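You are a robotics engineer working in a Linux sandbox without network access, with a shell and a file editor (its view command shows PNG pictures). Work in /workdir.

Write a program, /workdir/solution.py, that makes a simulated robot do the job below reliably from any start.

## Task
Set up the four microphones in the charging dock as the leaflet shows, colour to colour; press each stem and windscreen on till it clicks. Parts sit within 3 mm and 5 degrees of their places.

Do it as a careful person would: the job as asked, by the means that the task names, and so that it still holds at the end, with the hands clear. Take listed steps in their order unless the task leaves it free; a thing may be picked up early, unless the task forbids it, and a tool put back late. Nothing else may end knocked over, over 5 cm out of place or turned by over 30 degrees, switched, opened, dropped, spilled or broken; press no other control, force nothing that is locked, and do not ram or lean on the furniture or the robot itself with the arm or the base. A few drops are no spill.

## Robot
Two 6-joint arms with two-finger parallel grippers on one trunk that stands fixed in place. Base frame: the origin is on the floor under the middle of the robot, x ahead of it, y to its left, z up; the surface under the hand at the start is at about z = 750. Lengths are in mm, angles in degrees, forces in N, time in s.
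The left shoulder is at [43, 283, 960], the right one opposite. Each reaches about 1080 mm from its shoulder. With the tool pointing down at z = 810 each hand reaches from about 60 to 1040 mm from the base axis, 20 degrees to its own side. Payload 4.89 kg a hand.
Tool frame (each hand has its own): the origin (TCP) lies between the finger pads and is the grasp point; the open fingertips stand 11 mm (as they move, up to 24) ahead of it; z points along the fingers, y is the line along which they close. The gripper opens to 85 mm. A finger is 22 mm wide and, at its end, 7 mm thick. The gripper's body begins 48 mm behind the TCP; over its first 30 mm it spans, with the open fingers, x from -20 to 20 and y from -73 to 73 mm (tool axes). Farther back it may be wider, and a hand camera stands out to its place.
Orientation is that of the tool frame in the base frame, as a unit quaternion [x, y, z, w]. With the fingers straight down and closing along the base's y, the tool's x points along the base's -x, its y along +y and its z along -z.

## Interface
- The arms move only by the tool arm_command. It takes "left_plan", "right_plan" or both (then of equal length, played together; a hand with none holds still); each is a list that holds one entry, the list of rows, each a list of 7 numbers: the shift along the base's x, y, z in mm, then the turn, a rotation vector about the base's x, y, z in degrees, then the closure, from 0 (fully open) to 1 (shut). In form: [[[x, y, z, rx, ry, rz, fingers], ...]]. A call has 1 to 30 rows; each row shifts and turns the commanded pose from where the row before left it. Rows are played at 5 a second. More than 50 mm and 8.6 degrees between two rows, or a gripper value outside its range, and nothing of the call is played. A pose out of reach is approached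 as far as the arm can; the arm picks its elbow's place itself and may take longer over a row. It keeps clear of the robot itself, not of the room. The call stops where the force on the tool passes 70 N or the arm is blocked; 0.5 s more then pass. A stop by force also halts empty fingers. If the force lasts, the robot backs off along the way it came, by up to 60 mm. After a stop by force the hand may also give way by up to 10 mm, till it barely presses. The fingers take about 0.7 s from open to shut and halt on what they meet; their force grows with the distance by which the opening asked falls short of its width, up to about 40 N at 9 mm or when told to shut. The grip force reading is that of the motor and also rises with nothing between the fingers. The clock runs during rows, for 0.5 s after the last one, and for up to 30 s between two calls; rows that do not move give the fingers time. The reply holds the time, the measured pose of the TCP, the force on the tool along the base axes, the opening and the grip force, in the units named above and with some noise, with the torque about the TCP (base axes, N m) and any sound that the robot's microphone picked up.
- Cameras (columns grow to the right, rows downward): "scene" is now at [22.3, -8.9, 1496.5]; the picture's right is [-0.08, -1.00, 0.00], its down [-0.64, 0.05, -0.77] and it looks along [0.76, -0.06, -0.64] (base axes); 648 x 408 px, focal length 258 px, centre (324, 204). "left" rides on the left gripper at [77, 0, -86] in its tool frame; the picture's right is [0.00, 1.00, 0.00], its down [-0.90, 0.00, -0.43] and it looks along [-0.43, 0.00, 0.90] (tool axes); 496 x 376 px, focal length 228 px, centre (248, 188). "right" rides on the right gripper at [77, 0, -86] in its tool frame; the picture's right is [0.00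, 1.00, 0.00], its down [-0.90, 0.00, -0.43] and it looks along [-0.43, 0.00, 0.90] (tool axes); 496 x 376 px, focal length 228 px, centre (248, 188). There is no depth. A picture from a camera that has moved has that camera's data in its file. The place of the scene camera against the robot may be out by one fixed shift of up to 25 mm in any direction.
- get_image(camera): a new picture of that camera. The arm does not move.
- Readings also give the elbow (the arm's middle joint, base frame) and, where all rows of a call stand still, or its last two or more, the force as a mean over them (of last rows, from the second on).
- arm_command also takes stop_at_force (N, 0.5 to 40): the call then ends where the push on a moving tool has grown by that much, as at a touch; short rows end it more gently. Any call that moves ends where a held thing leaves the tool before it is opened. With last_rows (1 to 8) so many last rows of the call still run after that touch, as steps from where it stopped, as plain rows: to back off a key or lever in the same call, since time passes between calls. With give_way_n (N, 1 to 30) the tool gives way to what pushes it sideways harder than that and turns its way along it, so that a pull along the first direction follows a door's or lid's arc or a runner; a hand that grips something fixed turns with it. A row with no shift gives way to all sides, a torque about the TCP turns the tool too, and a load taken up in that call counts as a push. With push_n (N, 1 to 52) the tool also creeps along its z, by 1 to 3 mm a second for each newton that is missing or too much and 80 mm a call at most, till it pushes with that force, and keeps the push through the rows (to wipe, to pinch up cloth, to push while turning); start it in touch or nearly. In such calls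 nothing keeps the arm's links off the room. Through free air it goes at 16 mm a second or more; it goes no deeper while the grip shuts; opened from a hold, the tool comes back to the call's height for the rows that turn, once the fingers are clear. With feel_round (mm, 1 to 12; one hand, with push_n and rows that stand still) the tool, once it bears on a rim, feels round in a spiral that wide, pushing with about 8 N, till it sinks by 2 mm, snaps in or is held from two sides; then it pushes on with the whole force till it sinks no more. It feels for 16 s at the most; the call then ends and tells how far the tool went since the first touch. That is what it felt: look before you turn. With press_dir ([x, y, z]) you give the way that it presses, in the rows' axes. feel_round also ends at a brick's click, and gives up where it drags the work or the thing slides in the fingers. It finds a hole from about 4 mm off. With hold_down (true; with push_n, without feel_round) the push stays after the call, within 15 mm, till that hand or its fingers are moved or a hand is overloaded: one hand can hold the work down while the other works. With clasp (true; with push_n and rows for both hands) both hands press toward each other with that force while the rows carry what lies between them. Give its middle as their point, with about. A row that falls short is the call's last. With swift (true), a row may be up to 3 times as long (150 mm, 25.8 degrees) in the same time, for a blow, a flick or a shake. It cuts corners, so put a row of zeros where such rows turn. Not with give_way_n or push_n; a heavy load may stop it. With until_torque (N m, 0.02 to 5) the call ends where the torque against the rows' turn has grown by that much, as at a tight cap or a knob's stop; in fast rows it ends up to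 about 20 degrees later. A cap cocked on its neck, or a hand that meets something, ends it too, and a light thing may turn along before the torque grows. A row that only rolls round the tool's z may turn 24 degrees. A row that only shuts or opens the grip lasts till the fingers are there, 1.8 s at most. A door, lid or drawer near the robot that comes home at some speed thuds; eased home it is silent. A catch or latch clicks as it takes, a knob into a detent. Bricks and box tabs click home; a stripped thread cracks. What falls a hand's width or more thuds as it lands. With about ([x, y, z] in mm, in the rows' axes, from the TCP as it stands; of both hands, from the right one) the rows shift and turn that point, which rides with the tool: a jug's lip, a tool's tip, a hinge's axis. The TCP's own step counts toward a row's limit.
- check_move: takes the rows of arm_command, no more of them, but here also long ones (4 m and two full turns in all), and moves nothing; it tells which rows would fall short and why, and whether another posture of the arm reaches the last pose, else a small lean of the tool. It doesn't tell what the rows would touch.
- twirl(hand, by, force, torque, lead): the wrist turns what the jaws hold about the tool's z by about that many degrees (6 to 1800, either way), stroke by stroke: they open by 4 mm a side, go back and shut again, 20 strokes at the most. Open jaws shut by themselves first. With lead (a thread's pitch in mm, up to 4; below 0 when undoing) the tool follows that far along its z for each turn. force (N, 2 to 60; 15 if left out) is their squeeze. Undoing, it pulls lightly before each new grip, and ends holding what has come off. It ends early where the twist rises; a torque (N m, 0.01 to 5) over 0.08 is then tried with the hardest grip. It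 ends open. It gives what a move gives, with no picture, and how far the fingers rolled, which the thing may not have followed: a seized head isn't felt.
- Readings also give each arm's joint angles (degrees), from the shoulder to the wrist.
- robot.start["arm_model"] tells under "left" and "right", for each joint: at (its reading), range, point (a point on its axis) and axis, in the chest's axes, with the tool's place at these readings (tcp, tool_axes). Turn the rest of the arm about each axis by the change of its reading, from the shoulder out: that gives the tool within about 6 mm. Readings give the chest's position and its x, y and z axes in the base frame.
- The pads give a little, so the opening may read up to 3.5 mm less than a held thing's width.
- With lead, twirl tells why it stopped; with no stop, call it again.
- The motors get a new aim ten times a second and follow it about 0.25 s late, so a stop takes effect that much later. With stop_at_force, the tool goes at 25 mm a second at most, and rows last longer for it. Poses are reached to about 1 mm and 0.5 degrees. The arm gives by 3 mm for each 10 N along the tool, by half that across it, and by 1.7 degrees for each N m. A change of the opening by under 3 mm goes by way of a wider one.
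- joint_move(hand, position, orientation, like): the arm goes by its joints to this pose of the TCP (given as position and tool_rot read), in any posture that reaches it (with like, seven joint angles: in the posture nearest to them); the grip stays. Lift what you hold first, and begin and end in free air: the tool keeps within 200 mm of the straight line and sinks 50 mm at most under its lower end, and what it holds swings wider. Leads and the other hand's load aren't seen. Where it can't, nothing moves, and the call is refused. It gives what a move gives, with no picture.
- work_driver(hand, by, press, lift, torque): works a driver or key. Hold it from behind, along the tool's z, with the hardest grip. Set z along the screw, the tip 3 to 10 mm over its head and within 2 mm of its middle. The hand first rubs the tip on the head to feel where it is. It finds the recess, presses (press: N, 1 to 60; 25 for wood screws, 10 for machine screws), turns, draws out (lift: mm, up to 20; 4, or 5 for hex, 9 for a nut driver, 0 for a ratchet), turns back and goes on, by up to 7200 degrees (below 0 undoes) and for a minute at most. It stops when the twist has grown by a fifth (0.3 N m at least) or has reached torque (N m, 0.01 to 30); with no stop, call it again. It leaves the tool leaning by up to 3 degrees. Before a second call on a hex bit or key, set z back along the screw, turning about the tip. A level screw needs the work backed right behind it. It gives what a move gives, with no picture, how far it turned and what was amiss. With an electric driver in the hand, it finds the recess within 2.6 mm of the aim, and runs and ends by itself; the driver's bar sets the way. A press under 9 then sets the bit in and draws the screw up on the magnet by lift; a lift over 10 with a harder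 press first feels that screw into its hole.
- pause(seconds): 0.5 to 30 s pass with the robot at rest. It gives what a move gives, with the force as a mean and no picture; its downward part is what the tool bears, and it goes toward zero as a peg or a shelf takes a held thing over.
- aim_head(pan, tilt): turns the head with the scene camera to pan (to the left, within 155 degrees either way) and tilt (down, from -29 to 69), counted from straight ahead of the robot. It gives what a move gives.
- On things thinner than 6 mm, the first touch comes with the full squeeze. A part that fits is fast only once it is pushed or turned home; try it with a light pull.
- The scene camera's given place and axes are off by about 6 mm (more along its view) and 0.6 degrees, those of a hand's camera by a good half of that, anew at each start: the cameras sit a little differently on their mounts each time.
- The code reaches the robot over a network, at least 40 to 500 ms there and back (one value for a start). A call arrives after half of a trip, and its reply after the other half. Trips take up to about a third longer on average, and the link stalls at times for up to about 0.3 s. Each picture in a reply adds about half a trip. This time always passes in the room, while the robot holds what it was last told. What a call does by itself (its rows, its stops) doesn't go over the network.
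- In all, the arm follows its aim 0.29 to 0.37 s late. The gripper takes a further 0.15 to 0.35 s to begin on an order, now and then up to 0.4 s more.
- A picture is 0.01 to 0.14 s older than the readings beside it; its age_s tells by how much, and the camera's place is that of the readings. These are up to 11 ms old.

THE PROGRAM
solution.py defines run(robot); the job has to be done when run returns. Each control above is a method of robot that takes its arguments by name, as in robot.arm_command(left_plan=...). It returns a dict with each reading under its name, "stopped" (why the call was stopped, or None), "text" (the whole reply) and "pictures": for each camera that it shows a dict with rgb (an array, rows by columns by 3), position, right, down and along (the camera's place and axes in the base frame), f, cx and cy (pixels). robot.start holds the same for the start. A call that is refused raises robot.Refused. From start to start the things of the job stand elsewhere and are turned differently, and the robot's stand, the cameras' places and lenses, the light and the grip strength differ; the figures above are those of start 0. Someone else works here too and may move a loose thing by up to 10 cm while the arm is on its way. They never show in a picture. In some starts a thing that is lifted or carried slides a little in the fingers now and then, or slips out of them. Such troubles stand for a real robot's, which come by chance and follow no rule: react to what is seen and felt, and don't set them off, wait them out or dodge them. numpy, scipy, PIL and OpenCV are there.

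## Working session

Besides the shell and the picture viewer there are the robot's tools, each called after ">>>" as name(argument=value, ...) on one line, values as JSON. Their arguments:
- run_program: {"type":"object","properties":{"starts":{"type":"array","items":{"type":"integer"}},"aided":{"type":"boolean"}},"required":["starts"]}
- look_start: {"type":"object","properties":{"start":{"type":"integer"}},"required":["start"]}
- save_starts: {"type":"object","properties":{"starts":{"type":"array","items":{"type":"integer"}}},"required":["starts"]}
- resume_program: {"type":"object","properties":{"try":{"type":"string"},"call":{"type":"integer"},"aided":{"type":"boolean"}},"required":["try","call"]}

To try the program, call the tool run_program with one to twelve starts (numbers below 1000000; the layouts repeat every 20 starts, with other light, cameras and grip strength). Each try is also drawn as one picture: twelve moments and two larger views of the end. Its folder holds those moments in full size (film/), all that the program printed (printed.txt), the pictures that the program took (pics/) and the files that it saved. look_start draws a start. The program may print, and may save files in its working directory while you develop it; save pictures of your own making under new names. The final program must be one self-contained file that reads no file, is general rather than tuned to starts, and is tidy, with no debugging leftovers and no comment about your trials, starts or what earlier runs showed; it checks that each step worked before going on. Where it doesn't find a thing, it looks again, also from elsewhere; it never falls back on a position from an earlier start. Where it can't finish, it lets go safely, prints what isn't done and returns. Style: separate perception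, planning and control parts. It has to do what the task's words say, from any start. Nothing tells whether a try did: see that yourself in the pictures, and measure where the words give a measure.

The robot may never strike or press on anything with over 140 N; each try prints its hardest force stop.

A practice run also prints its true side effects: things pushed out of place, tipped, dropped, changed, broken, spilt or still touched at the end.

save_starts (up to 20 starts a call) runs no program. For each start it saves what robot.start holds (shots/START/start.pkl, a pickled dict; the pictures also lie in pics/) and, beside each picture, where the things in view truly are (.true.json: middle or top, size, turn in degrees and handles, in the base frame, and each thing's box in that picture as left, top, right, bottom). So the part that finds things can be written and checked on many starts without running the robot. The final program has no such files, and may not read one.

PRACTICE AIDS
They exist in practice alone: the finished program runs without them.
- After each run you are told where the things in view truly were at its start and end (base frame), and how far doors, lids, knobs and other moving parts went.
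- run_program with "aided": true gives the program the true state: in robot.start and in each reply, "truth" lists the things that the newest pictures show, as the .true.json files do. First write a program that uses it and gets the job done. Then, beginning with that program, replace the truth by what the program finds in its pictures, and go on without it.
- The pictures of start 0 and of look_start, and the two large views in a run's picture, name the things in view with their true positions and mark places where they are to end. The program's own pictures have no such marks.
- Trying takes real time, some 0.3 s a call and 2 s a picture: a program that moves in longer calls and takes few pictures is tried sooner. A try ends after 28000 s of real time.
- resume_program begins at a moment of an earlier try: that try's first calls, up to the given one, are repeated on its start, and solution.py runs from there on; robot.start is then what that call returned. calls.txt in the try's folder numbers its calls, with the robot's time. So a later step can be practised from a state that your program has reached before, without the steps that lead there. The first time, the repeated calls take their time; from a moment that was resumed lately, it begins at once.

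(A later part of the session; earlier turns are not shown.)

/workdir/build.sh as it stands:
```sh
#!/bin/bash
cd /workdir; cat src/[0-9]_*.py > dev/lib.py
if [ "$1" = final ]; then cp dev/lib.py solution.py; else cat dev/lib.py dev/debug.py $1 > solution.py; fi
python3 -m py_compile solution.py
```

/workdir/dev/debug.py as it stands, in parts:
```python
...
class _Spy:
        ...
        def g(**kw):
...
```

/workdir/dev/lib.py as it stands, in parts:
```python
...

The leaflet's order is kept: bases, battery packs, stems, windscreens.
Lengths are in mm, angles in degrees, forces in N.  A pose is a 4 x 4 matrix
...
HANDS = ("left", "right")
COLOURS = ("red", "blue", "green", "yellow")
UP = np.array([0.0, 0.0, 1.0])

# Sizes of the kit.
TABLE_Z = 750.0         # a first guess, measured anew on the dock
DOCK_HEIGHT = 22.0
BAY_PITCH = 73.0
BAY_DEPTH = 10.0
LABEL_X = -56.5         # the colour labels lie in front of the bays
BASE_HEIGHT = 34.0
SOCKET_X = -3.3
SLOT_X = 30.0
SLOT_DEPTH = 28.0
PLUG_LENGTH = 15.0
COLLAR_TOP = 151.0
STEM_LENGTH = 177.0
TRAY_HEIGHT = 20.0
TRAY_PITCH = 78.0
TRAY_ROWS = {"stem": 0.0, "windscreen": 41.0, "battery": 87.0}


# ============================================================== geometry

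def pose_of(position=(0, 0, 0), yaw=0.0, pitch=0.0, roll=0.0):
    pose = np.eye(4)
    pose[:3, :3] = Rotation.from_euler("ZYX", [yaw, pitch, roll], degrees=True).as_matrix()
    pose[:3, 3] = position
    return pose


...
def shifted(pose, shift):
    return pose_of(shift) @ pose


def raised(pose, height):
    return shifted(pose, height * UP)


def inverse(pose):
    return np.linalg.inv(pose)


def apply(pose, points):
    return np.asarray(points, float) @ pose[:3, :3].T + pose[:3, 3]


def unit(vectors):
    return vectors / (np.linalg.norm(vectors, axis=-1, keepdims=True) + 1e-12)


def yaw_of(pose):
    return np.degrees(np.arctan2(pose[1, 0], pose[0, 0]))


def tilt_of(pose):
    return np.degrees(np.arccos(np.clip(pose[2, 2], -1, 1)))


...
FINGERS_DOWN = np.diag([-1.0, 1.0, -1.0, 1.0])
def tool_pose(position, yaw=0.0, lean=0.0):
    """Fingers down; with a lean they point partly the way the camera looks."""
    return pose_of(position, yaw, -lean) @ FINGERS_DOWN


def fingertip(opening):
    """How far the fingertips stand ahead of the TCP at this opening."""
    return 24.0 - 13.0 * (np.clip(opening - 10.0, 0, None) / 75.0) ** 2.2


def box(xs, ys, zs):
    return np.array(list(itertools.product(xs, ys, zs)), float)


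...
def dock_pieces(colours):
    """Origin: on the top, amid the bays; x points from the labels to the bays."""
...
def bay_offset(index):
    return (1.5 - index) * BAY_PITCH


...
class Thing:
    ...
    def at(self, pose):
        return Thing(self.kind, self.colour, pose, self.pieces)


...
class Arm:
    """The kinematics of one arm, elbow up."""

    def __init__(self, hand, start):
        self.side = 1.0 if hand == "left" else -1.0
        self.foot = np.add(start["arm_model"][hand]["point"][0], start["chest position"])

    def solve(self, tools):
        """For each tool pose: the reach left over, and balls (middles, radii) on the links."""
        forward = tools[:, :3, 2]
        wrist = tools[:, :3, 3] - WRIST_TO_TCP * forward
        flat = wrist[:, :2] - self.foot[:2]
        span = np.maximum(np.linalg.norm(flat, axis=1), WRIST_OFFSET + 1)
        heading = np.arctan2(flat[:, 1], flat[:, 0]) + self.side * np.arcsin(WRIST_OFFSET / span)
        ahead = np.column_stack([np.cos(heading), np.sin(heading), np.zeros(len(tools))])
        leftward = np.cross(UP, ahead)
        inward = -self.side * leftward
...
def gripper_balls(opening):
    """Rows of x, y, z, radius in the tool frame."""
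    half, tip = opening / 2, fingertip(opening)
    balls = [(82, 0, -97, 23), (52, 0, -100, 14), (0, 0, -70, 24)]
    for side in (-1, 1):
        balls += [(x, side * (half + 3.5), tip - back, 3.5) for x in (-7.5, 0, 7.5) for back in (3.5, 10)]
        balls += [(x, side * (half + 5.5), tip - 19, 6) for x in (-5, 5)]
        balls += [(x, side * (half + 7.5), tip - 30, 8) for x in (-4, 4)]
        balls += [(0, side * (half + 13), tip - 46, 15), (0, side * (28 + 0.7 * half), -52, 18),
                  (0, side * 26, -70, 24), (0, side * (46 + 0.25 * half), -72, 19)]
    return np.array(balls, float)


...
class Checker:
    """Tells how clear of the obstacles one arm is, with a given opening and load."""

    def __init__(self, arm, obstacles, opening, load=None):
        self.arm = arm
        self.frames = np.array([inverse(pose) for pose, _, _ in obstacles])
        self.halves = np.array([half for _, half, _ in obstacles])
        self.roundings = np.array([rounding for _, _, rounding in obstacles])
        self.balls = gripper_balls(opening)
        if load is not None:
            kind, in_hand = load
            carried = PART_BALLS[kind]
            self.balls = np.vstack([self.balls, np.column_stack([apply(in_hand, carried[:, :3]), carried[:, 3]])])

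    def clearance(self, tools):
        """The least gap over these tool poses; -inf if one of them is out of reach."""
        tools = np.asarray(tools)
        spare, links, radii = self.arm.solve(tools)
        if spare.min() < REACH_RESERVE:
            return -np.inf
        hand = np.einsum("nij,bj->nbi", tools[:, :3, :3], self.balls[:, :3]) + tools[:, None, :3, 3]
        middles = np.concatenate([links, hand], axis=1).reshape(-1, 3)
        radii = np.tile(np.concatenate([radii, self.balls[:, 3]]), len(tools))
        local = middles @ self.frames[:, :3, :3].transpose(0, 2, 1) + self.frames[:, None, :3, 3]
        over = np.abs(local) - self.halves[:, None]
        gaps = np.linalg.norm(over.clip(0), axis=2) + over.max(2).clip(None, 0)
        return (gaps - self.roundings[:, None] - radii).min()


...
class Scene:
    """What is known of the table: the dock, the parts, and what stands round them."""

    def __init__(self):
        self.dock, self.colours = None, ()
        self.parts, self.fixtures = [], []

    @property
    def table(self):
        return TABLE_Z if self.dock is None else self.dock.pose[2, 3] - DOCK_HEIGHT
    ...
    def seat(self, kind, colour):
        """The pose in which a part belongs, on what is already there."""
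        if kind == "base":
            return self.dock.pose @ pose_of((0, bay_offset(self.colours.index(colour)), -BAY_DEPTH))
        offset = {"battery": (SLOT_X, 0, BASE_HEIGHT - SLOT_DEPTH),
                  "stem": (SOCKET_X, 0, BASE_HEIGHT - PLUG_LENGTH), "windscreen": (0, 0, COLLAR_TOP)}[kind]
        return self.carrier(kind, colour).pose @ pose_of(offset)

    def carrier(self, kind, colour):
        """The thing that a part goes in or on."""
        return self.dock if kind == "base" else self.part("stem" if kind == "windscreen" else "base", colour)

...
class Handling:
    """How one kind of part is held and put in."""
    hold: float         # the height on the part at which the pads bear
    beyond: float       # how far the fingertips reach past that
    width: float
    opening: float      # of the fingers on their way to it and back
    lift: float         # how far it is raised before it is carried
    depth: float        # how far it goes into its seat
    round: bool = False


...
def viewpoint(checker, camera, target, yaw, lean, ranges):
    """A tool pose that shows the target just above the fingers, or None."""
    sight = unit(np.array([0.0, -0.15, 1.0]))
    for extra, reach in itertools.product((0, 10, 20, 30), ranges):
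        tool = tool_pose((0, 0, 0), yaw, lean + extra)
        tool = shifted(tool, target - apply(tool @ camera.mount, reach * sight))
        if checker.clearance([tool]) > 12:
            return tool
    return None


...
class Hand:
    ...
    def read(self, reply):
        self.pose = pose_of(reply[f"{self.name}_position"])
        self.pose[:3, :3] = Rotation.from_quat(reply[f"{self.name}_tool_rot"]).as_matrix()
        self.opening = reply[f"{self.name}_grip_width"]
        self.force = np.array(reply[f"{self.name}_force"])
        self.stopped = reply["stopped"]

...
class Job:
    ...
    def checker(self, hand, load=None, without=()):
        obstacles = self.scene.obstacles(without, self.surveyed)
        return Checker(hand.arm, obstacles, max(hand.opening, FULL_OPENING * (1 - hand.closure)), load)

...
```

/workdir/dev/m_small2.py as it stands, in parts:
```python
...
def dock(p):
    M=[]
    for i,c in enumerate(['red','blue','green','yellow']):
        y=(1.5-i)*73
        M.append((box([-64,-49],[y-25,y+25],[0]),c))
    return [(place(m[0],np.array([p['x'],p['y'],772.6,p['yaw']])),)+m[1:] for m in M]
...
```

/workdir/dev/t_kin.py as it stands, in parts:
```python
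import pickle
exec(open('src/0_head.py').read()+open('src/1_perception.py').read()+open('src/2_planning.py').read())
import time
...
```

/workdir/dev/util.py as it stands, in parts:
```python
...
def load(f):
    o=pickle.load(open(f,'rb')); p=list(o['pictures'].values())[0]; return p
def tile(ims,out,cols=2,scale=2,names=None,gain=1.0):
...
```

View /workdir/pics/o1.png

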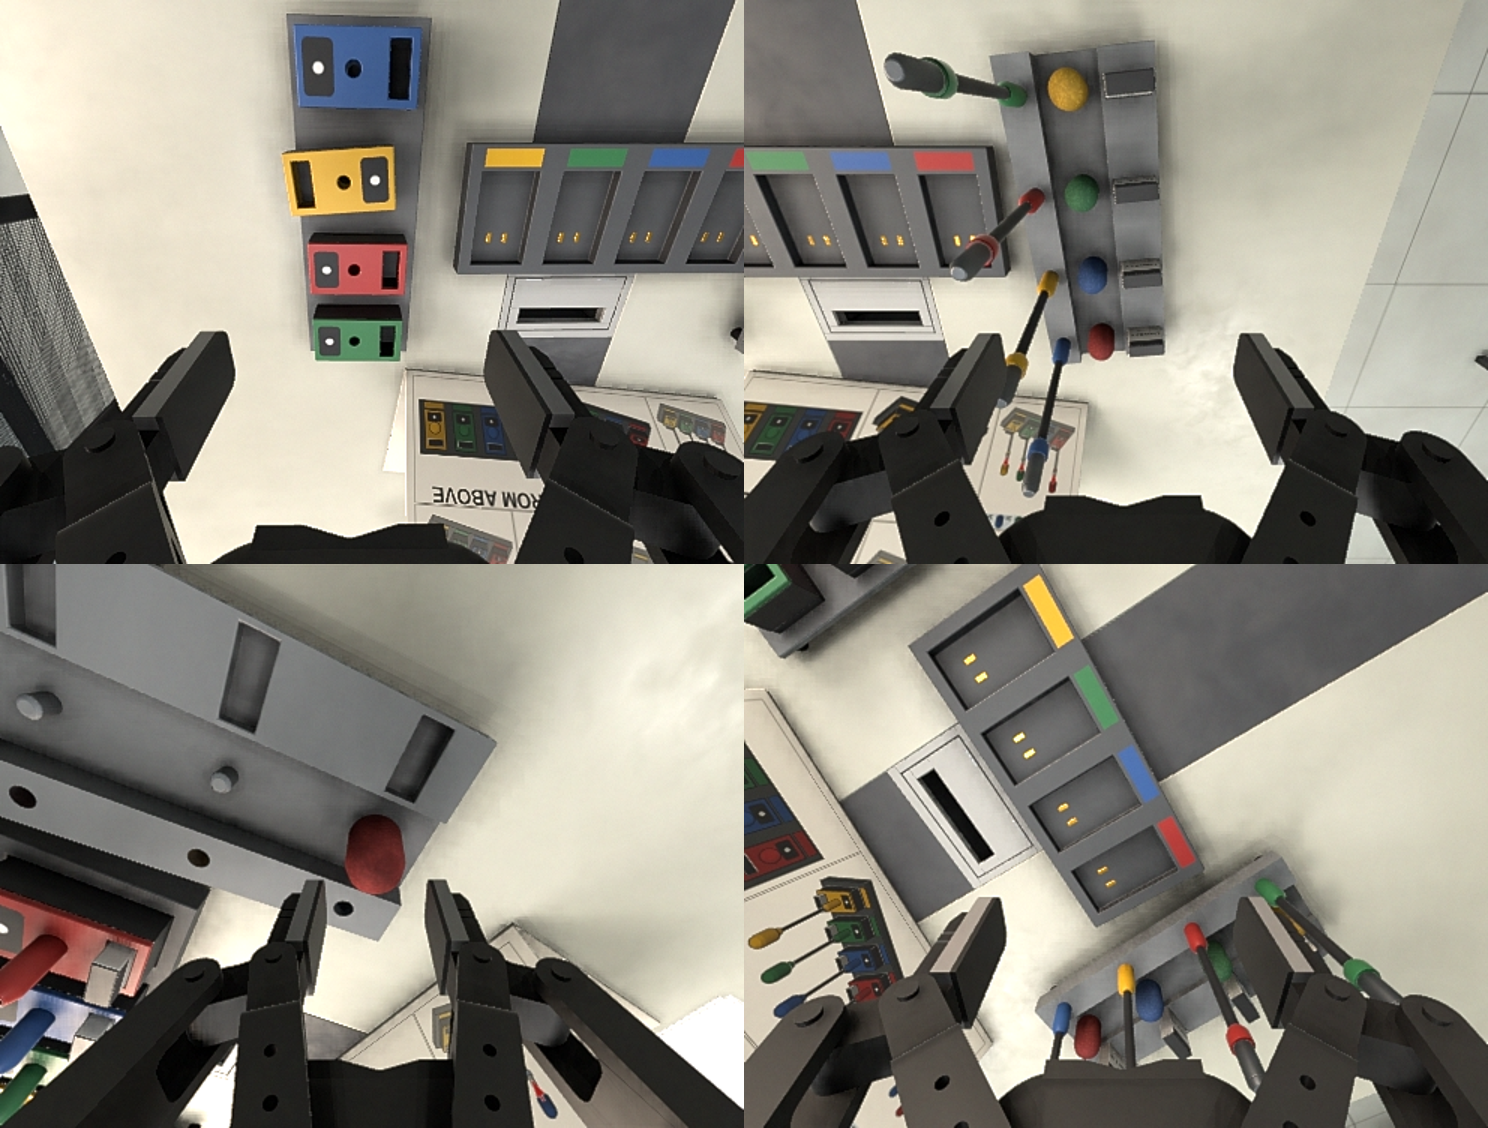

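```bash
cd /workdir; cp -r src dev/src_v1; python3 - <<'EOF'
p='src/0_head.py'; s=open(p).read()
a=s.index('# Sizes of the kit.'); b=s.index('# ============================================================== geometry')
s=s[:a]+'''# Sizes of the kit.
TABLE_Z = 750.0         # a first guess, measured anew on the dock
DOCK_HEIGHT = 22.0
BAY_PITCH = 73.0
BAY_DEPTH = 10.0
LABEL_X = -56.5         # the colour labels lie in front of the bays
BASE_HEIGHT = 34.0
SOCKET_X = -3.2
SLOT_X = 30.0
SLOT_DEPTH = 26.0
PLUG_LENGTH = 14.0
COLLAR_TOP = 151.0
STEM_LENGTH = 177.0
TRAY_HEIGHT = 20.0
TRAY_PITCH = 78.0


'''+s[b:]
s=s.replace('UP = np.array','KINDS = ("base", "battery", "stem", "windscreen")\nUP = np.array')
s=s.replace('''def apply(pose, points):
    return np.asarray(points, float) @ pose[:3, :3].T + pose[:3, 3]
''','''def apply(pose, points):
    return np.asarray(points, float) @ pose[:3, :3].T + pose[:3, 3]


def apply_all(poses, points):
    """The same points under each of many poses."""
    return np.einsum("nij,pj->npi", poses[:, :3, :3], points) + poses[:, None, :3, 3]


def poses_of(positions, rotations):
    poses = np.tile(np.eye(4), (len(rotations), 1, 1))
    poses[:, :3, :3], poses[:, :3, 3] = rotations, positions
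    return poses
''')
open(p,'w').write(s)
EOF
cat > src/2_planning.py <<'EOF'


# ============================================================== planning
#
# The arm and what it holds are covered with balls, the room with rounded
# boxes.  A pose will do if the arm reaches it and the balls stay clear.

UPPER_ARM, FOREARM, WRIST_LINK, WRIST_TO_TCP = 425.0, 392.0, 100.0, 242.0
WRIST_OFFSET, UPPER_ARM_OFFSET, FOREARM_OFFSET = 134.0, 138.0, 7.0
REACH_RESERVE = 10.0
ROLL_LIMIT = 168.0
ROW_SHIFT, ROW_TURN = 40.0, 7.5
WIDE_GAP = 40.0         # wider gaps are not told apart


class Arm:
    """The kinematics of one arm, elbow up."""

    def __init__(self, hand, start):
        self.side = 1.0 if hand == "left" else -1.0
        self.foot = np.add(start["arm_model"][hand]["point"][0], start["chest position"])

    def solve(self, tools):
        """For each tool pose: the reach left over, and balls (middles, radii) on the links."""
        forward = tools[:, :3, 2]
        wrist = tools[:, :3, 3] - WRIST_TO_TCP * forward
        flat = wrist[:, :2] - self.foot[:2]
        span = np.maximum(np.linalg.norm(flat, axis=1), WRIST_OFFSET + 1)
        heading = np.arctan2(flat[:, 1], flat[:, 0]) + self.side * np.arcsin(WRIST_OFFSET / span)
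        ahead = np.column_stack([np.cos(heading), np.sin(heading), np.zeros(len(tools))])
        leftward = np.cross(UP, ahead)
        inward = -self.side * leftward
        link = np.cross(forward, leftward)
        bent = (np.linalg.norm(link, axis=1) > 0.4) & (forward[:, 2] < -0.2)
        link = unit(link)
        knuckle = wrist - WRIST_LINK * link
        out, up = ((knuckle - self.foot) * ahead).sum(1), knuckle[:, 2] - self.foot[2]
        chord = np.hypot(out, up)
        cosine = (chord ** 2 + UPPER_ARM ** 2 - FOREARM ** 2) / (2 * chord * UPPER_ARM)
        rise = np.arctan2(up, out) + np.arccos(cosine.clip(-1, 1))
        elbow = self.foot + UPPER_ARM * (np.cos(rise)[:, None] * ahead + np.sin(rise)[:, None] * UP)
        roll = np.degrees(np.arccos((-(tools[:, :3, 0] * link).sum(1)).clip(-1, 1)))
        spare = np.where(bent & (roll < ROLL_LIMIT) & (out > 250), UPPER_ARM + FOREARM - chord, -np.inf)
        forearm_end = knuckle + (FOREARM_OFFSET - WRIST_OFFSET) * inward
        links = [(self.foot + UPPER_ARM_OFFSET * inward, elbow + UPPER_ARM_OFFSET * inward, 50, 12),
                 (elbow + UPPER_ARM_OFFSET * inward, elbow, 62, 4),
                 (elbow + FOREARM_OFFSET * inward, forearm_end, 44, 12),
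                 (forearm_end - 20 * inward, knuckle, 46, 5),
                 (knuckle - 20 * link, wrist, 46, 4),
                 (wrist - 20 * forward, wrist + 140 * forward, 42, 9)]
        middles = np.concatenate([np.linspace(a, b, count, axis=1) for a, b, _, count in links], axis=1)
        return spare, middles, np.concatenate([np.full(count, radius) for _, _, radius, count in links])

    def coordinates(self, tool):
        """Position, yaw, pitch and roll of a tool pose; the yaw is cut where the wrist's range ends."""
        angles = Rotation.from_matrix((tool @ FINGERS_DOWN)[:3, :3]).as_euler("ZYX", degrees=True)
        flat = tool[:2, 3] - self.foot[:2]
        heading = np.degrees(np.arctan2(flat[1], flat[0])) + 9 * self.side
        angles[0] = (angles[0] - heading + 180) % 360 + heading - 180
        return np.concatenate([tool[:3, 3], angles])


def tools_at(coordinates):
    turns = Rotation.from_euler("ZYX", coordinates[:, 3:], degrees=True).as_matrix()
    return poses_of(coordinates[:, :3], turns) @ FINGERS_DOWN


def gripper_balls(opening):
    """Rows of x, y, z, radius in the tool frame."""
    half, tip = opening / 2, fingertip(opening)
    balls = [(82, 0, -97, 23), (52, 0, -100, 14), (0, 0, -70, 24)]
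    for side in (-1, 1):
        balls += [(x, side * (half + y), tip - 1, 1) for x in (-10, 10) for y in (1, 6)]
        balls += [(x, side * (half + 3.5), tip - back, 3.5) for x in (-7.5, 0, 7.5) for back in (3.5, 10)]
        balls += [(x, side * (half + 5.5), tip - 19, 6) for x in (-5, 5)]
        balls += [(x, side * (half + 7.5), tip - 30, 8) for x in (-4, 4)]
        balls += [(0, side * (half + 13), tip - 46, 15), (0, side * (28 + 0.7 * half), -52, 18),
                  (0, side * 26, -70, 24), (0, side * (46 + 0.25 * half), -72, 19)]
    return np.array(balls, float)


def balls_along(points, radius):
    return np.column_stack([points, np.full(len(points), radius)])


PART_BALLS = {
    "base": balls_along(box(np.linspace(-36, 36, 5), (-17, 0, 17), (8, 26)), 9),
    "battery": balls_along(box([0], (-12, 0, 12), (6, 20, 34)), 7.5),
    "stem": balls_along(box([0], [0], np.linspace(7, 170, 14)), 8),
    "windscreen": balls_along(box([0], [0], (13, 27)), 14.5)}

# Middle, half sizes and rounding of a box round each part.
PART_BOXES = {"base": ((0, 0, 17), (44, 25, 17), 0), "battery": ((0, 0, 20), (7, 18, 20), 0),
              "stem": ((0, 0, 88.5), (0, 0, 81), 7.5), "windscreen": ((0, 0, 20), (1, 1, 7), 13)}


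def obstacle(pose, middle, half, rounding=0.0):
    return pose @ pose_of(middle), np.array(half, float), rounding


def obstacle_of(part):
    return obstacle(part.pose, *PART_BOXES[part.kind])


def box_gaps(boxes, middles, radii):
    """For each ball the gap to the nearest of the boxes, up to WIDE_GAP."""
    gaps = np.full(len(middles), WIDE_GAP)
    lowest = middles[:, 2] - radii - WIDE_GAP
    for pose, half, rounding in boxes:
        near = np.flatnonzero(lowest < pose[2, 3] + np.abs(pose[2, :3]) @ half + rounding)
        over = np.abs((middles[near] - pose[:3, 3]) @ pose[:3, :3]) - half
        outside = np.sqrt((over.clip(0) ** 2).sum(1)) + over.max(1, initial=-np.inf).clip(None, 0)
        gaps[near] = np.minimum(gaps[near], outside - rounding - radii[near])
    return gaps


class Checker:
    """Tells how clear of the obstacles one arm is, with a given opening and load."""

    def __init__(self, arm, obstacles, opening, load=None):
        self.arm, self.obstacles = arm, obstacles
        self.balls = gripper_balls(opening)
        if load is not None:
            kind, in_hand = load
            carried = PART_BALLS[kind]
            self.balls = np.vstack([self.balls, balls_along(apply(in_hand, carried[:, :3]), carried[0, 3])])

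    def gaps(self, tools):
        """The least gap at each tool pose; -inf where it is out of reach."""
        tools = np.asarray(tools)
        spare, links, radii = self.arm.solve(tools)
        reached = spare >= REACH_RESERVE
        result = np.full(len(tools), -np.inf)
        if reached.any():
            middles = np.concatenate([links[reached], apply_all(tools[reached], self.balls[:, :3])], axis=1)
            radii = np.tile(np.concatenate([radii, self.balls[:, 3]]), len(middles))
            gaps = box_gaps(self.obstacles, middles.reshape(-1, 3), radii)
            result[reached] = gaps.reshape(len(middles), -1).min(1)
        return result


def travel(a, b):
    """The length of a move between two sets of coordinates, with turns counted in."""
    return max(np.linalg.norm(b[:3] - a[:3]), ROW_SHIFT / ROW_TURN * np.linalg.norm(b[3:] - a[3:]))


def detours(start, goal, start_axis, goal_axis):
    """Ways between two sets of coordinates, each as the list of its corners."""
    def moved(corner, shift):
        return corner + np.concatenate([shift, np.zeros(3)])

    ways = [[start, goal]]
    for level in max(start[2], goal[2]) + np.array([0, 30, 70, 120, 180]):
        rise, over, fall = (moved(corner, (level - corner[2]) * UP)
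                            for corner in (start, (start + goal) / 2, goal))
        ways.append([start, rise, fall, goal])
        for shift in itertools.product((-260, -170, -100, -50, 0, 60), (-130, -60, 0, 60, 130), [0]):
            ways += [[start, rise, moved(over, shift), fall, goal], [start, moved(over, shift), goal]]
        for back in (50, 100, 180):
            leave, enter = moved(rise, (-back, 0, 0)), moved(fall, (-back, 0, 0))
            ways += [[start, rise, leave, enter, fall, goal], [start, leave, enter, goal],
                     [start, rise, enter, goal], [start, leave, fall, goal]]
    for out, back in itertools.product((0, 60, 130), (0, 60, 130)):
        leave, enter = moved(start, -out * start_axis), moved(goal, -back * goal_axis)
        ways.append([start, leave, enter, goal])
        for shift in itertools.product((-220, -110, 0), [0], (50, 120)):
            ways.append([start, leave, moved((leave + enter) / 2, shift), enter, goal])
    return [[start] + [b for a, b in zip(way, way[1:]) if travel(a, b) > 0.01] for way in ways]


def route(checker, start, goal):
    """The tool poses, one for each row, of a short and roomy way; None if there is no clear one."""
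    at_start, at_goal = checker.gaps([start, goal])
    if at_goal < 0:
        return None
    ends = [checker.arm.coordinates(pose) for pose in (start, goal)]
    if travel(*ends) < 1:
        return [goal]
    legs = {}

    def leg(a, b):
        key = (*a.round(1), *b.round(1))
        if key not in legs:
            points = np.linspace(a, b, int(travel(a, b) / 8) + 2)
            gaps = checker.gaps(tools_at(points))
            needed = np.full(len(points), 3.0)
            for end, gap in zip(ends, (at_start, at_goal)):
                needed = np.minimum(needed, gap - 1 + 0.05 * np.linalg.norm(points - end, axis=1))
            if not np.isfinite(at_start):           # the start itself may lie at the end of the reach
                needed = np.where(np.linalg.norm(points - ends[0], axis=1) < 30, -np.inf, 3.0)
            toll = (18 / gaps.clip(3)) ** 3 - (18 / WIDE_GAP) ** 3
            cost = travel(a, b) * (1 + toll.mean()) + 25 if (gaps >= needed).all() else np.inf
            legs[key] = cost, points, gaps
        return legs[key]

    def length(corners):
        return sum(travel(a, b) + 25 for a, b in zip(corners, corners[1:]))

    best, least = None, np.inf
    for way in sorted(detours(*ends, start[:3, 2], goal[:3, 2]), key=length):
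        cost = length(way)
        for a, b in zip(way, way[1:]):
            if cost < least:
                cost += leg(a, b)[0] - length([a, b])
        if cost < least:
            best, least = way, cost
    return best and schedule([leg(a, b)[1:] for a, b in zip(best, best[1:])])


def schedule(legs):
    """Rows along the legs (points, gaps): slow at corners and where there is little room."""
    points = np.vstack([legs[0][0][:1]] + [leg_points[1:] for leg_points, _ in legs])
    speeds = [8.0]
    for _, gaps in legs:
        speeds += [*np.clip(1.5 * gaps[1:-1], 6, ROW_SHIFT), 8.0]
    tools = tools_at(points)
    turns = Rotation.from_matrix(tools[1:, :3, :3] @ tools[:-1, :3, :3].transpose(0, 2, 1)).magnitude()
    steps = np.maximum(np.linalg.norm(np.diff(points[:, :3], axis=0), axis=1),
                       ROW_SHIFT / ROW_TURN * np.degrees(turns))
    along = np.concatenate([[0], np.cumsum(steps)])
    speeds = np.sqrt((np.square(speeds) + 30 * np.abs(along[:, None] - along)).min(1))
    times = np.concatenate([[0], np.cumsum(2 * steps / (speeds[1:] + speeds[:-1]))])
    ticks = np.linspace(0, times[-1], int(times[-1]) + 2)[1:]
    return list(tools_at(np.column_stack([np.interp(ticks, times, column) for column in points.T])))


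class Scene:
    """What is known of the table: the dock, the parts, and what stands round them."""

    def __init__(self):
        self.dock, self.colours = None, ()
        self.parts, self.trays = [], []
        self.surveyed = False

    @property
    def table(self):
        return TABLE_Z if self.dock is None else self.dock.pose[2, 3] - DOCK_HEIGHT

    @property
    def leaflet(self):
        """The middle of the leaflet's lower edge; z runs up its face."""
        return self.dock.pose @ pose_of((188, 0, -DOCK_HEIGHT), pitch=30)

    def part(self, kind, colour):
        return next((part for part in self.parts if (part.kind, part.colour) == (kind, colour)), None)

    def done(self, kind, colour):
        part = self.part(kind, colour)
        return part is not None and part.done

    def carrier(self, kind, colour):
        """The thing that a part goes in or on."""
        return self.dock if kind == "base" else self.part("stem" if kind == "windscreen" else "base", colour)

    def seat(self, kind, colour):
        """The pose in which a part belongs, on what is already there."""
        offset = {"base": (0, bay_offset(self.colours.index(colour)), -BAY_DEPTH),
                  "battery": (SLOT_X, 0, BASE_HEIGHT - SLOT_DEPTH),
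                  "stem": (SOCKET_X, 0, BASE_HEIGHT - PLUG_LENGTH), "windscreen": (0, 0, COLLAR_TOP)}[kind]
        return self.carrier(kind, colour).pose @ pose_of(offset)

    def on_table(self, points):
        """Whether a part may be at these points: near the dock and not a picture on the leaflet."""
        sheet = apply(inverse(self.leaflet), points)
        printed = (sheet[..., 0] > -7) & (np.abs(sheet[..., 1]) < 225)
        return ~printed & (np.linalg.norm(points[..., :2] - self.dock.pose[:2, 3], axis=-1) < 620)

    def place_trays(self):
        """Work out the trays from the rows of parts that stand on them."""
        shapes = {"base": [((0, 0, 10), (150, 54, 10))],
                  "stem": [((0, 47, 10), (145, 62, 10)), ((0, 0, 28), (145, 15, 8)),
                           ((0, 87, 24), (145, 22, 4)), ((0, 41, 27), (122, 5, 7))]}
        self.trays = []
        for kind, boxes in shapes.items():
            feet = [part.pose[:2, 3] for part in self.parts if part.kind == kind and tilt_of(part.pose) < 12
                    and abs(part.pose[2, 3] - self.table - TRAY_HEIGHT) < 6]
            row = row_of(feet)
            if row is not None:
                tray = pose_of([*row[0], self.table], row[1])
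                others = [part.pose[:3, 3] for part in self.parts if part.kind == "windscreen"]
                if others and np.median(apply(inverse(tray), others)[:, 1]) < 0:
                    tray = tray @ pose_of(yaw=180)
                self.trays += [obstacle(tray, *shape) for shape in boxes]

    def obstacles(self, without=()):
        ground = pose_of((0, 0, self.table))
        boxes = [obstacle(ground, (1300, 0, -50), (950, 1200, 50)),
                 obstacle(ground, (260, 0, 0), (50, 1000, 185), 15)]         # the backs of chairs
        if not self.surveyed:
            boxes.append(obstacle(ground, (900, 0, 0), (330, 1000, 205)))
        if self.dock is not None:
            boxes += [obstacle(self.dock.pose, (-5.5, 0, -11), (62, 148, 11)),
                      obstacle(self.leaflet, (0, 0, 150), (0, 215, 152), 10)]
        return boxes + self.trays + [obstacle_of(part) for part in self.parts if part not in without]


def row_of(spots):
    """Middle and yaw of the row of four places on which most of the spots lie, or None."""
    places = np.arange(4) - 1.5
    best, most = None, 1.5
    for a, b in itertools.combinations(sorted(spots, key=tuple), 2):
        along = unit(b - a)
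        for place in places:
            middle = a - place * TRAY_PITCH * along
            row = middle + np.outer(places * TRAY_PITCH, along)
            misses = np.linalg.norm(row[:, None] - np.array(spots), axis=2).min(1)
            merit = (1 - (misses / 8) ** 2).clip(0).sum()
            if merit > most:
                best, most = (middle, np.degrees(np.arctan2(along[1], along[0]))), merit
    return best


@dataclass(frozen=True)
class Hold:
    """One way to pinch a part."""
    height: float       # on the part's axis, where the pads bear
    beyond: tuple       # how far the fingertips may reach past that, the best first
    width: float
    opening: float      # of the fingers on their way to the part and back
    yaws: tuple = (0,)
    cost: float = 0.0


@dataclass(frozen=True)
class Handling:
    """How one kind of part is held and put in."""
    holds: tuple
    spins: tuple        # turns about its axis that leave it the same
    depth: float        # how far it goes into its seat
    clicks: bool = False


ANY_SPIN = tuple(range(-180, 180, 15))
HANDLING = {
    "base": Handling((Hold(25, (9, 5), 50, 62, (0, 180)),), (0,), BAY_DEPTH),
    "battery": Handling((Hold(34, (5.5, 2, -2.5), 36, 45), Hold(34, (5.5, 2), 14, 25, (90,), 0.8),
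                         Hold(27, (0, -2.5), 36, 45, cost=1.0)), (0, 180), SLOT_DEPTH),
    "stem": Handling((Hold(165, (10, 4, -3), 11.2, 30), Hold(112, (8, 2, -3), 7.4, 28, cost=1.0),
                      Hold(75, (8, 2, -3), 7.4, 28, cost=1.5)), ANY_SPIN, PLUG_LENGTH, True),
    "windscreen": Handling((Hold(19, (11, 7, 4), 28, 40),), ANY_SPIN, STEM_LENGTH - COLLAR_TOP, True)}
APPROACH = 42.0         # over the grip, while the part is looked at
LIFT = 52.0             # how far a part is raised before it is carried
HOVER = 14.0            # over the rim of the seat, while the last picture is taken


@dataclass
class Grip:
    hold: Hold
    pose: np.ndarray    # of the tool, in the frame of the part
    short: float        # how far over its seat the part is let go, to slide home
    cost: float


def grips_on(kind):
    """All the grips on one kind of part, the most natural first."""
    grips = []
    for hold in HANDLING[kind].holds:
        tip = fingertip(hold.width)
        for (rank, beyond), yaw, lean in itertools.product(enumerate(hold.beyond), hold.yaws, range(-60, 76, 5)):
            pose = tool_pose((0, 0, hold.height), yaw, lean) @ pose_of((0, 0, beyond - tip))
            corner = apply(pose, [(-11, 0, tip), (11, 0, tip)])[:, 2].min()
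            short = max(0.0, SLOT_DEPTH + 2 - corner) if kind == "battery" else 0.0
            cost = hold.cost + 0.7 * rank + 0.08 * abs(lean) + 0.02 * max(0, -lean) + 0.15 * short
            grips.append(Grip(hold, pose, short, cost))
    return sorted(grips, key=lambda grip: grip.cost)


GRIPS = {kind: grips_on(kind) for kind in KINDS}


@dataclass
class Transfer:
    """How one hand takes a part to a goal."""
    hand: str
    grip: Grip
    pick: np.ndarray    # the tool's pose in the frame of the part
    spin: np.ndarray    # the part's pose in the frame of the goal
    merit: float


def ease(checker, tools, height):
    """How well the arm gets down to each tool pose from this height; -inf if not at all."""
    gaps = checker.gaps(tools)
    merits = np.full(len(tools), -np.inf)
    free = np.flatnonzero(gaps >= 0.5)
    if len(free):
        column = np.concatenate([raised(tools[free], z) for z in np.linspace(0, height, 6)[1:]])
        above = checker.gaps(column).reshape(-1, len(free))
        least = np.minimum(gaps[free], above.min(0))
        spare = checker.arm.solve(column)[0].reshape(-1, len(free)).min(0)
        turned = np.abs([checker.arm.coordinates(tool)[3] for tool in tools[free]])
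        merit = (0.25 * least.clip(0, 4) + 0.05 * above[-1].clip(0, 20) + 0.04 * spare.clip(0, 25)
                 - 0.004 * turned)
        merits[free] = np.where(least >= 0.5, merit, -np.inf)
    return merits


BEST_EASE = 3.0


def plan_transfer(scene, arms, part, goal, depth, hands=HANDS):
    """The best way for one hand to pick a part up and bring it down at the goal, or None."""
    spins = np.array([pose_of(yaw=spin) for spin in HANDLING[part.kind].spins])
    others = scene.obstacles(without=[part])
    best = None
    for grip in GRIPS[part.kind]:
        if best is not None and 2 * BEST_EASE - grip.cost <= best.merit:
            break
        for hand in hands:
            arm, opening = arms[hand], grip.hold.opening
            at_pick = part.pose @ spins @ grip.pose
            picks = ease(Checker(arm, others + [obstacle_of(part)], opening), at_pick, LIFT)
            if not np.isfinite(picks.max()):
                continue
            short = min(grip.short, depth)
            at_goal = raised(goal @ spins @ grip.pose, short)
            places = ease(Checker(arm, others + [obstacle_of(part.at(raised(goal, short)))], opening),
                          at_goal, max(APPROACH, depth + HOVER - short))
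            merit = picks.max() + places.max() - grip.cost
            if not np.isfinite(merit) or (best is not None and merit <= best.merit + 0.02):
                continue
            pick, place = picks.argmax(), places.argmax()
            in_part = spins[pick] @ grip.pose
            loaded = Checker(arm, others, grip.hold.width, (part.kind, inverse(in_part)))
            if route(loaded, raised(at_pick[pick], LIFT), raised(at_goal[place], depth + HOVER - short)):
                best = Transfer(hand, grip, in_part, spins[place] @ inverse(spins[pick]), merit)
    return best


def free_spots(scene, part):
    """Places on the table in front of the dock where a part can stand with room round it."""
    boxes = scene.obstacles(without=[part])[2:]
    spots = [shifted(scene.dock.pose, (x, 0, -DOCK_HEIGHT)) for x in (-200, -270)]
    spots = [shifted(spot, (0, y - spot[1, 3], 0)) for spot in spots for y in (0, 90, -90, 180, -180)]
    return [spot for spot in spots if box_gaps(boxes, spot[None, :3, 3], np.array([55.0]))[0] > 20]


def plan_relay(scene, arms, part, seat):
    """A place to stand a part on, and the way there, from which it can then go to its seat; or None."""
    if part.kind == "stem":
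        return None
    for spot, yaw in itertools.product(free_spots(scene, part)[:3], (0, 90, -90)):
        goal = spot @ pose_of(yaw=yaw)
        first = plan_transfer(scene, arms, part, goal, 0)
        if first is None:
            return None
        pose, part.pose = part.pose, goal
        second = plan_transfer(scene, arms, part, seat, HANDLING[part.kind].depth)
        part.pose = pose
        if second is not None:
            return goal, first
    return None


def viewpoint(checker, camera, target, yaw, lean, ranges):
    """A tool pose that shows the target just above the fingers, or None."""
    sight = unit(np.array([0.0, -0.15, 1.0]))
    tools = []
    for extra, reach in itertools.product((0, 10, 20, 30), ranges):
        tool = tool_pose((0, 0, 0), yaw, lean + extra)
        tools.append(shifted(tool, target - apply(tool @ camera.mount, reach * sight)))
    return next((tool for tool, gap in zip(tools, checker.gaps(tools)) if gap > 15), None)
EOF
cat > dev/t_plan.py <<'EOF'
import sys,pickle,json,time,glob; sys.path.insert(0,'dev')
from lib import *
def world(i):
    st=pickle.load(open(f'shots/{i}/start.pkl','rb')); th={}
    for f in glob.glob(f'shots/{i}/pics/*.true.json'):
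        for t in json.load(open(f))['things']: th[(t['name'],tuple(t['centre']))]=t
    sc=Scene(); sc.colours=['red','blue','green','yellow']; sc.surveyed=True
    d={1:(806,-185),10:(756,-185),12:(806,-35),14:(806,-135),17:(806,115)}.get(i%20,(806,-85))
    sc.dock=Thing('dock',None,pose_of([*d,772]),dock_pieces(sc.colours))
    for kind,cols in dict(base='blue yellow red green',battery='yellow green blue red',stem='green red yellow blue',windscreen='yellow green blue red').items():
        L=[th[k] for k in sorted(th) if kind in k[0]]
        for c,t in zip(cols.split(),L): sc.parts.append(Thing(kind,c,pose_of([*t['centre'][:2],t['foot_top_z'][0]],t['yaw']+90)))
    sc.place_trays()
    return st,sc
def describe(g,arms,p,seat,sc,depth):
    arm=arms[g.hand]; a=p.pose@g.pick; b=raised(seat@g.spin@g.pick,g.grip.short)
    ch=Checker(arm,sc.obstacles([p]),g.grip.hold.width,(p.kind,inverse(g.pick)))
    w=route(ch,raised(a,LIFT),raised(b,depth+HOVER-g.grip.short)); A=arm.coordinates(a); B=arm.coordinates(b)
    e=Checker(arm,sc.obstacles(),g.grip.hold.opening); w0=route(e,tool_pose((480,arm.side*480,1090)),raised(a,APPROACH))
    return f"{g.hand[0]}{-B[4]:.0f} h{g.grip.hold.height:.0f}w{g.grip.hold.width:.0f} {A[3]:.0f}>{B[3]:.0f} m{g.merit:.1f} r{len(w)}c{ch.gaps(w).min():.0f}"+(f" a{e.gaps(w0).min():.0f}" if w0 else ' NOAPPROACH')
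if __name__=='__main__':
  for i in map(int,sys.argv[1:]):
    st,sc=world(i); arms={h:Arm(h,st) for h in HANDS}; t=time.time(); print(i,len(sc.trays))
    for kind in KINDS:
        out=[]; how=HANDLING[kind]
        for c in sc.colours[::-1]:
            p=sc.part(kind,c); seat=sc.seat(kind,c); g=plan_transfer(sc,arms,p,seat,how.depth)
            if g: out.append(c[0]+':'+describe(g,arms,p,seat,sc,how.depth))
            else: out.append(c[0]+':'+('RELAY' if plan_relay(sc,arms,p,seat) else 'NONE'))
            p.pose=seat
        print('  ',kind[:4],' | '.join(out))
    print('   t',round(time.time()-t,1))
EOF
./build.sh; python3 dev/t_plan.py 0 2 17
```

```text
0 5
   base y:r-0 h25w50 93>0 m5.6 r16c13 a27 | g:r-0 h25w50 93>0 m5.6 r16c13 a27 | b:r-0 h25w50 93>0 m5.6 r17c13 a27 | r:r-0 h25w50 93>0 m5.6 r18c13 a27
   batt y:r-0 h34w36 6>0 m5.3 r21c12 a8 | g:r10 h34w36 6>0 m4.2 r19c12 a12 | b:l5 h34w36 6>0 m4.8 r18c12 a10 | r:l-0 h34w36 6>0 m4.9 r20c12 a8
   stem y:r20 h165w11 21>0 m4.3 r12c13 a23 | g:r-0 h165w11 6>0 m6.0 r11c13 a23 | b:l10 h165w11 -9>0 m4.9 r10c13 a24 | r:l-0 h165w11 6>0 m6.0 r6c13 a24
   wind y:r10 h19w28 51>0 m4.0 r15c12 a18 | g:r10 h19w28 51>0 m4.0 r14c12 a18 | b:l10 h19w28 51>0 m4.0 r13c12 a18 | r:l-0 h19w28 -54>0 m3.9 r12c12 a25
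   t 13.9
2 5
   base y:r-0 h25w50 90>0 m5.6 r16c13 a27 | g:r-0 h25w50 90>0 m5.6 r16c13 a27 | b:r-0 h25w50 90>0 m5.6 r16c13 a27 | r:r5 h25w50 90>0 m4.5 r18c6 a27
   batt y:r-0 h34w36 -3>0 m5.3 r23c12 a9 | g:r10 h34w36 -3>0 m4.3 r22c12 a12 | b:l10 h34w14 -79>-90 m2.3 r18c12 a12 | r:l-0 h34w14 -93>90 m4.2 r40c12 a31
   stem y:r15 h165w11 27>0 m4.7 r12c13 a24 | g:r-0 h165w11 -3>0 m6.0 r11c13 a23 | b:l10 h165w11 -18>0 m5.1 r9c13 a24 | r:l-0 h165w11 -3>0 m6.0 r6c13 a24
   wind y:r10 h19w28 42>0 m4.1 r14c12 a18 | g:r10 h19w28 42>0 m4.1 r13c12 a18 | b:l10 h19w28 42>0 m4.1 r11c12 a18 | r:l10 h19w28 42>0 m4.1 r11c12 a18
   t 17.7
17 5
   base y:l-0 h25w50 94>0 m5.6 r16c13 a27 | g:r-0 h25w50 94>0 m5.3 r17c13 a26 | b:l-0 h25w50 94>0 m5.6 r17c13 a27 | r:l-15 h25w50 94>0 m3.2 r18c8 a25
   batt y:l-0 h34w36 0>0 m5.2 r21c12 a9 | g:l-0 h34w36 0>0 m5.2 r16c12 a9 | b:l-0 h34w36 0>0 m5.2 r17c12 a9 | r:l-0 h34w14 -90>90 m4.2 r34c12 a20
   stem y:l-0 h165w11 0>0 m6.0 r12c13 a26 | g:l-0 h165w11 0>0 m6.0 r10c13 a26 | b:l5 h165w11 0>0 m5.3 r9c13 a25 | r:l-0 h165w11 0>0 m6.0 r4c13 a26
   wind y:l10 h19w28 45>0 m4.1 r14c12 a18 | g:l-0 h19w28 60>0 m3.9 r14c12 a25 | b:l-0 h19w28 -60>0 m3.9 r13c12 a25 | r:l10 h19w28 45>0 m4.1 r11c12 a18
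   t 15.9
```

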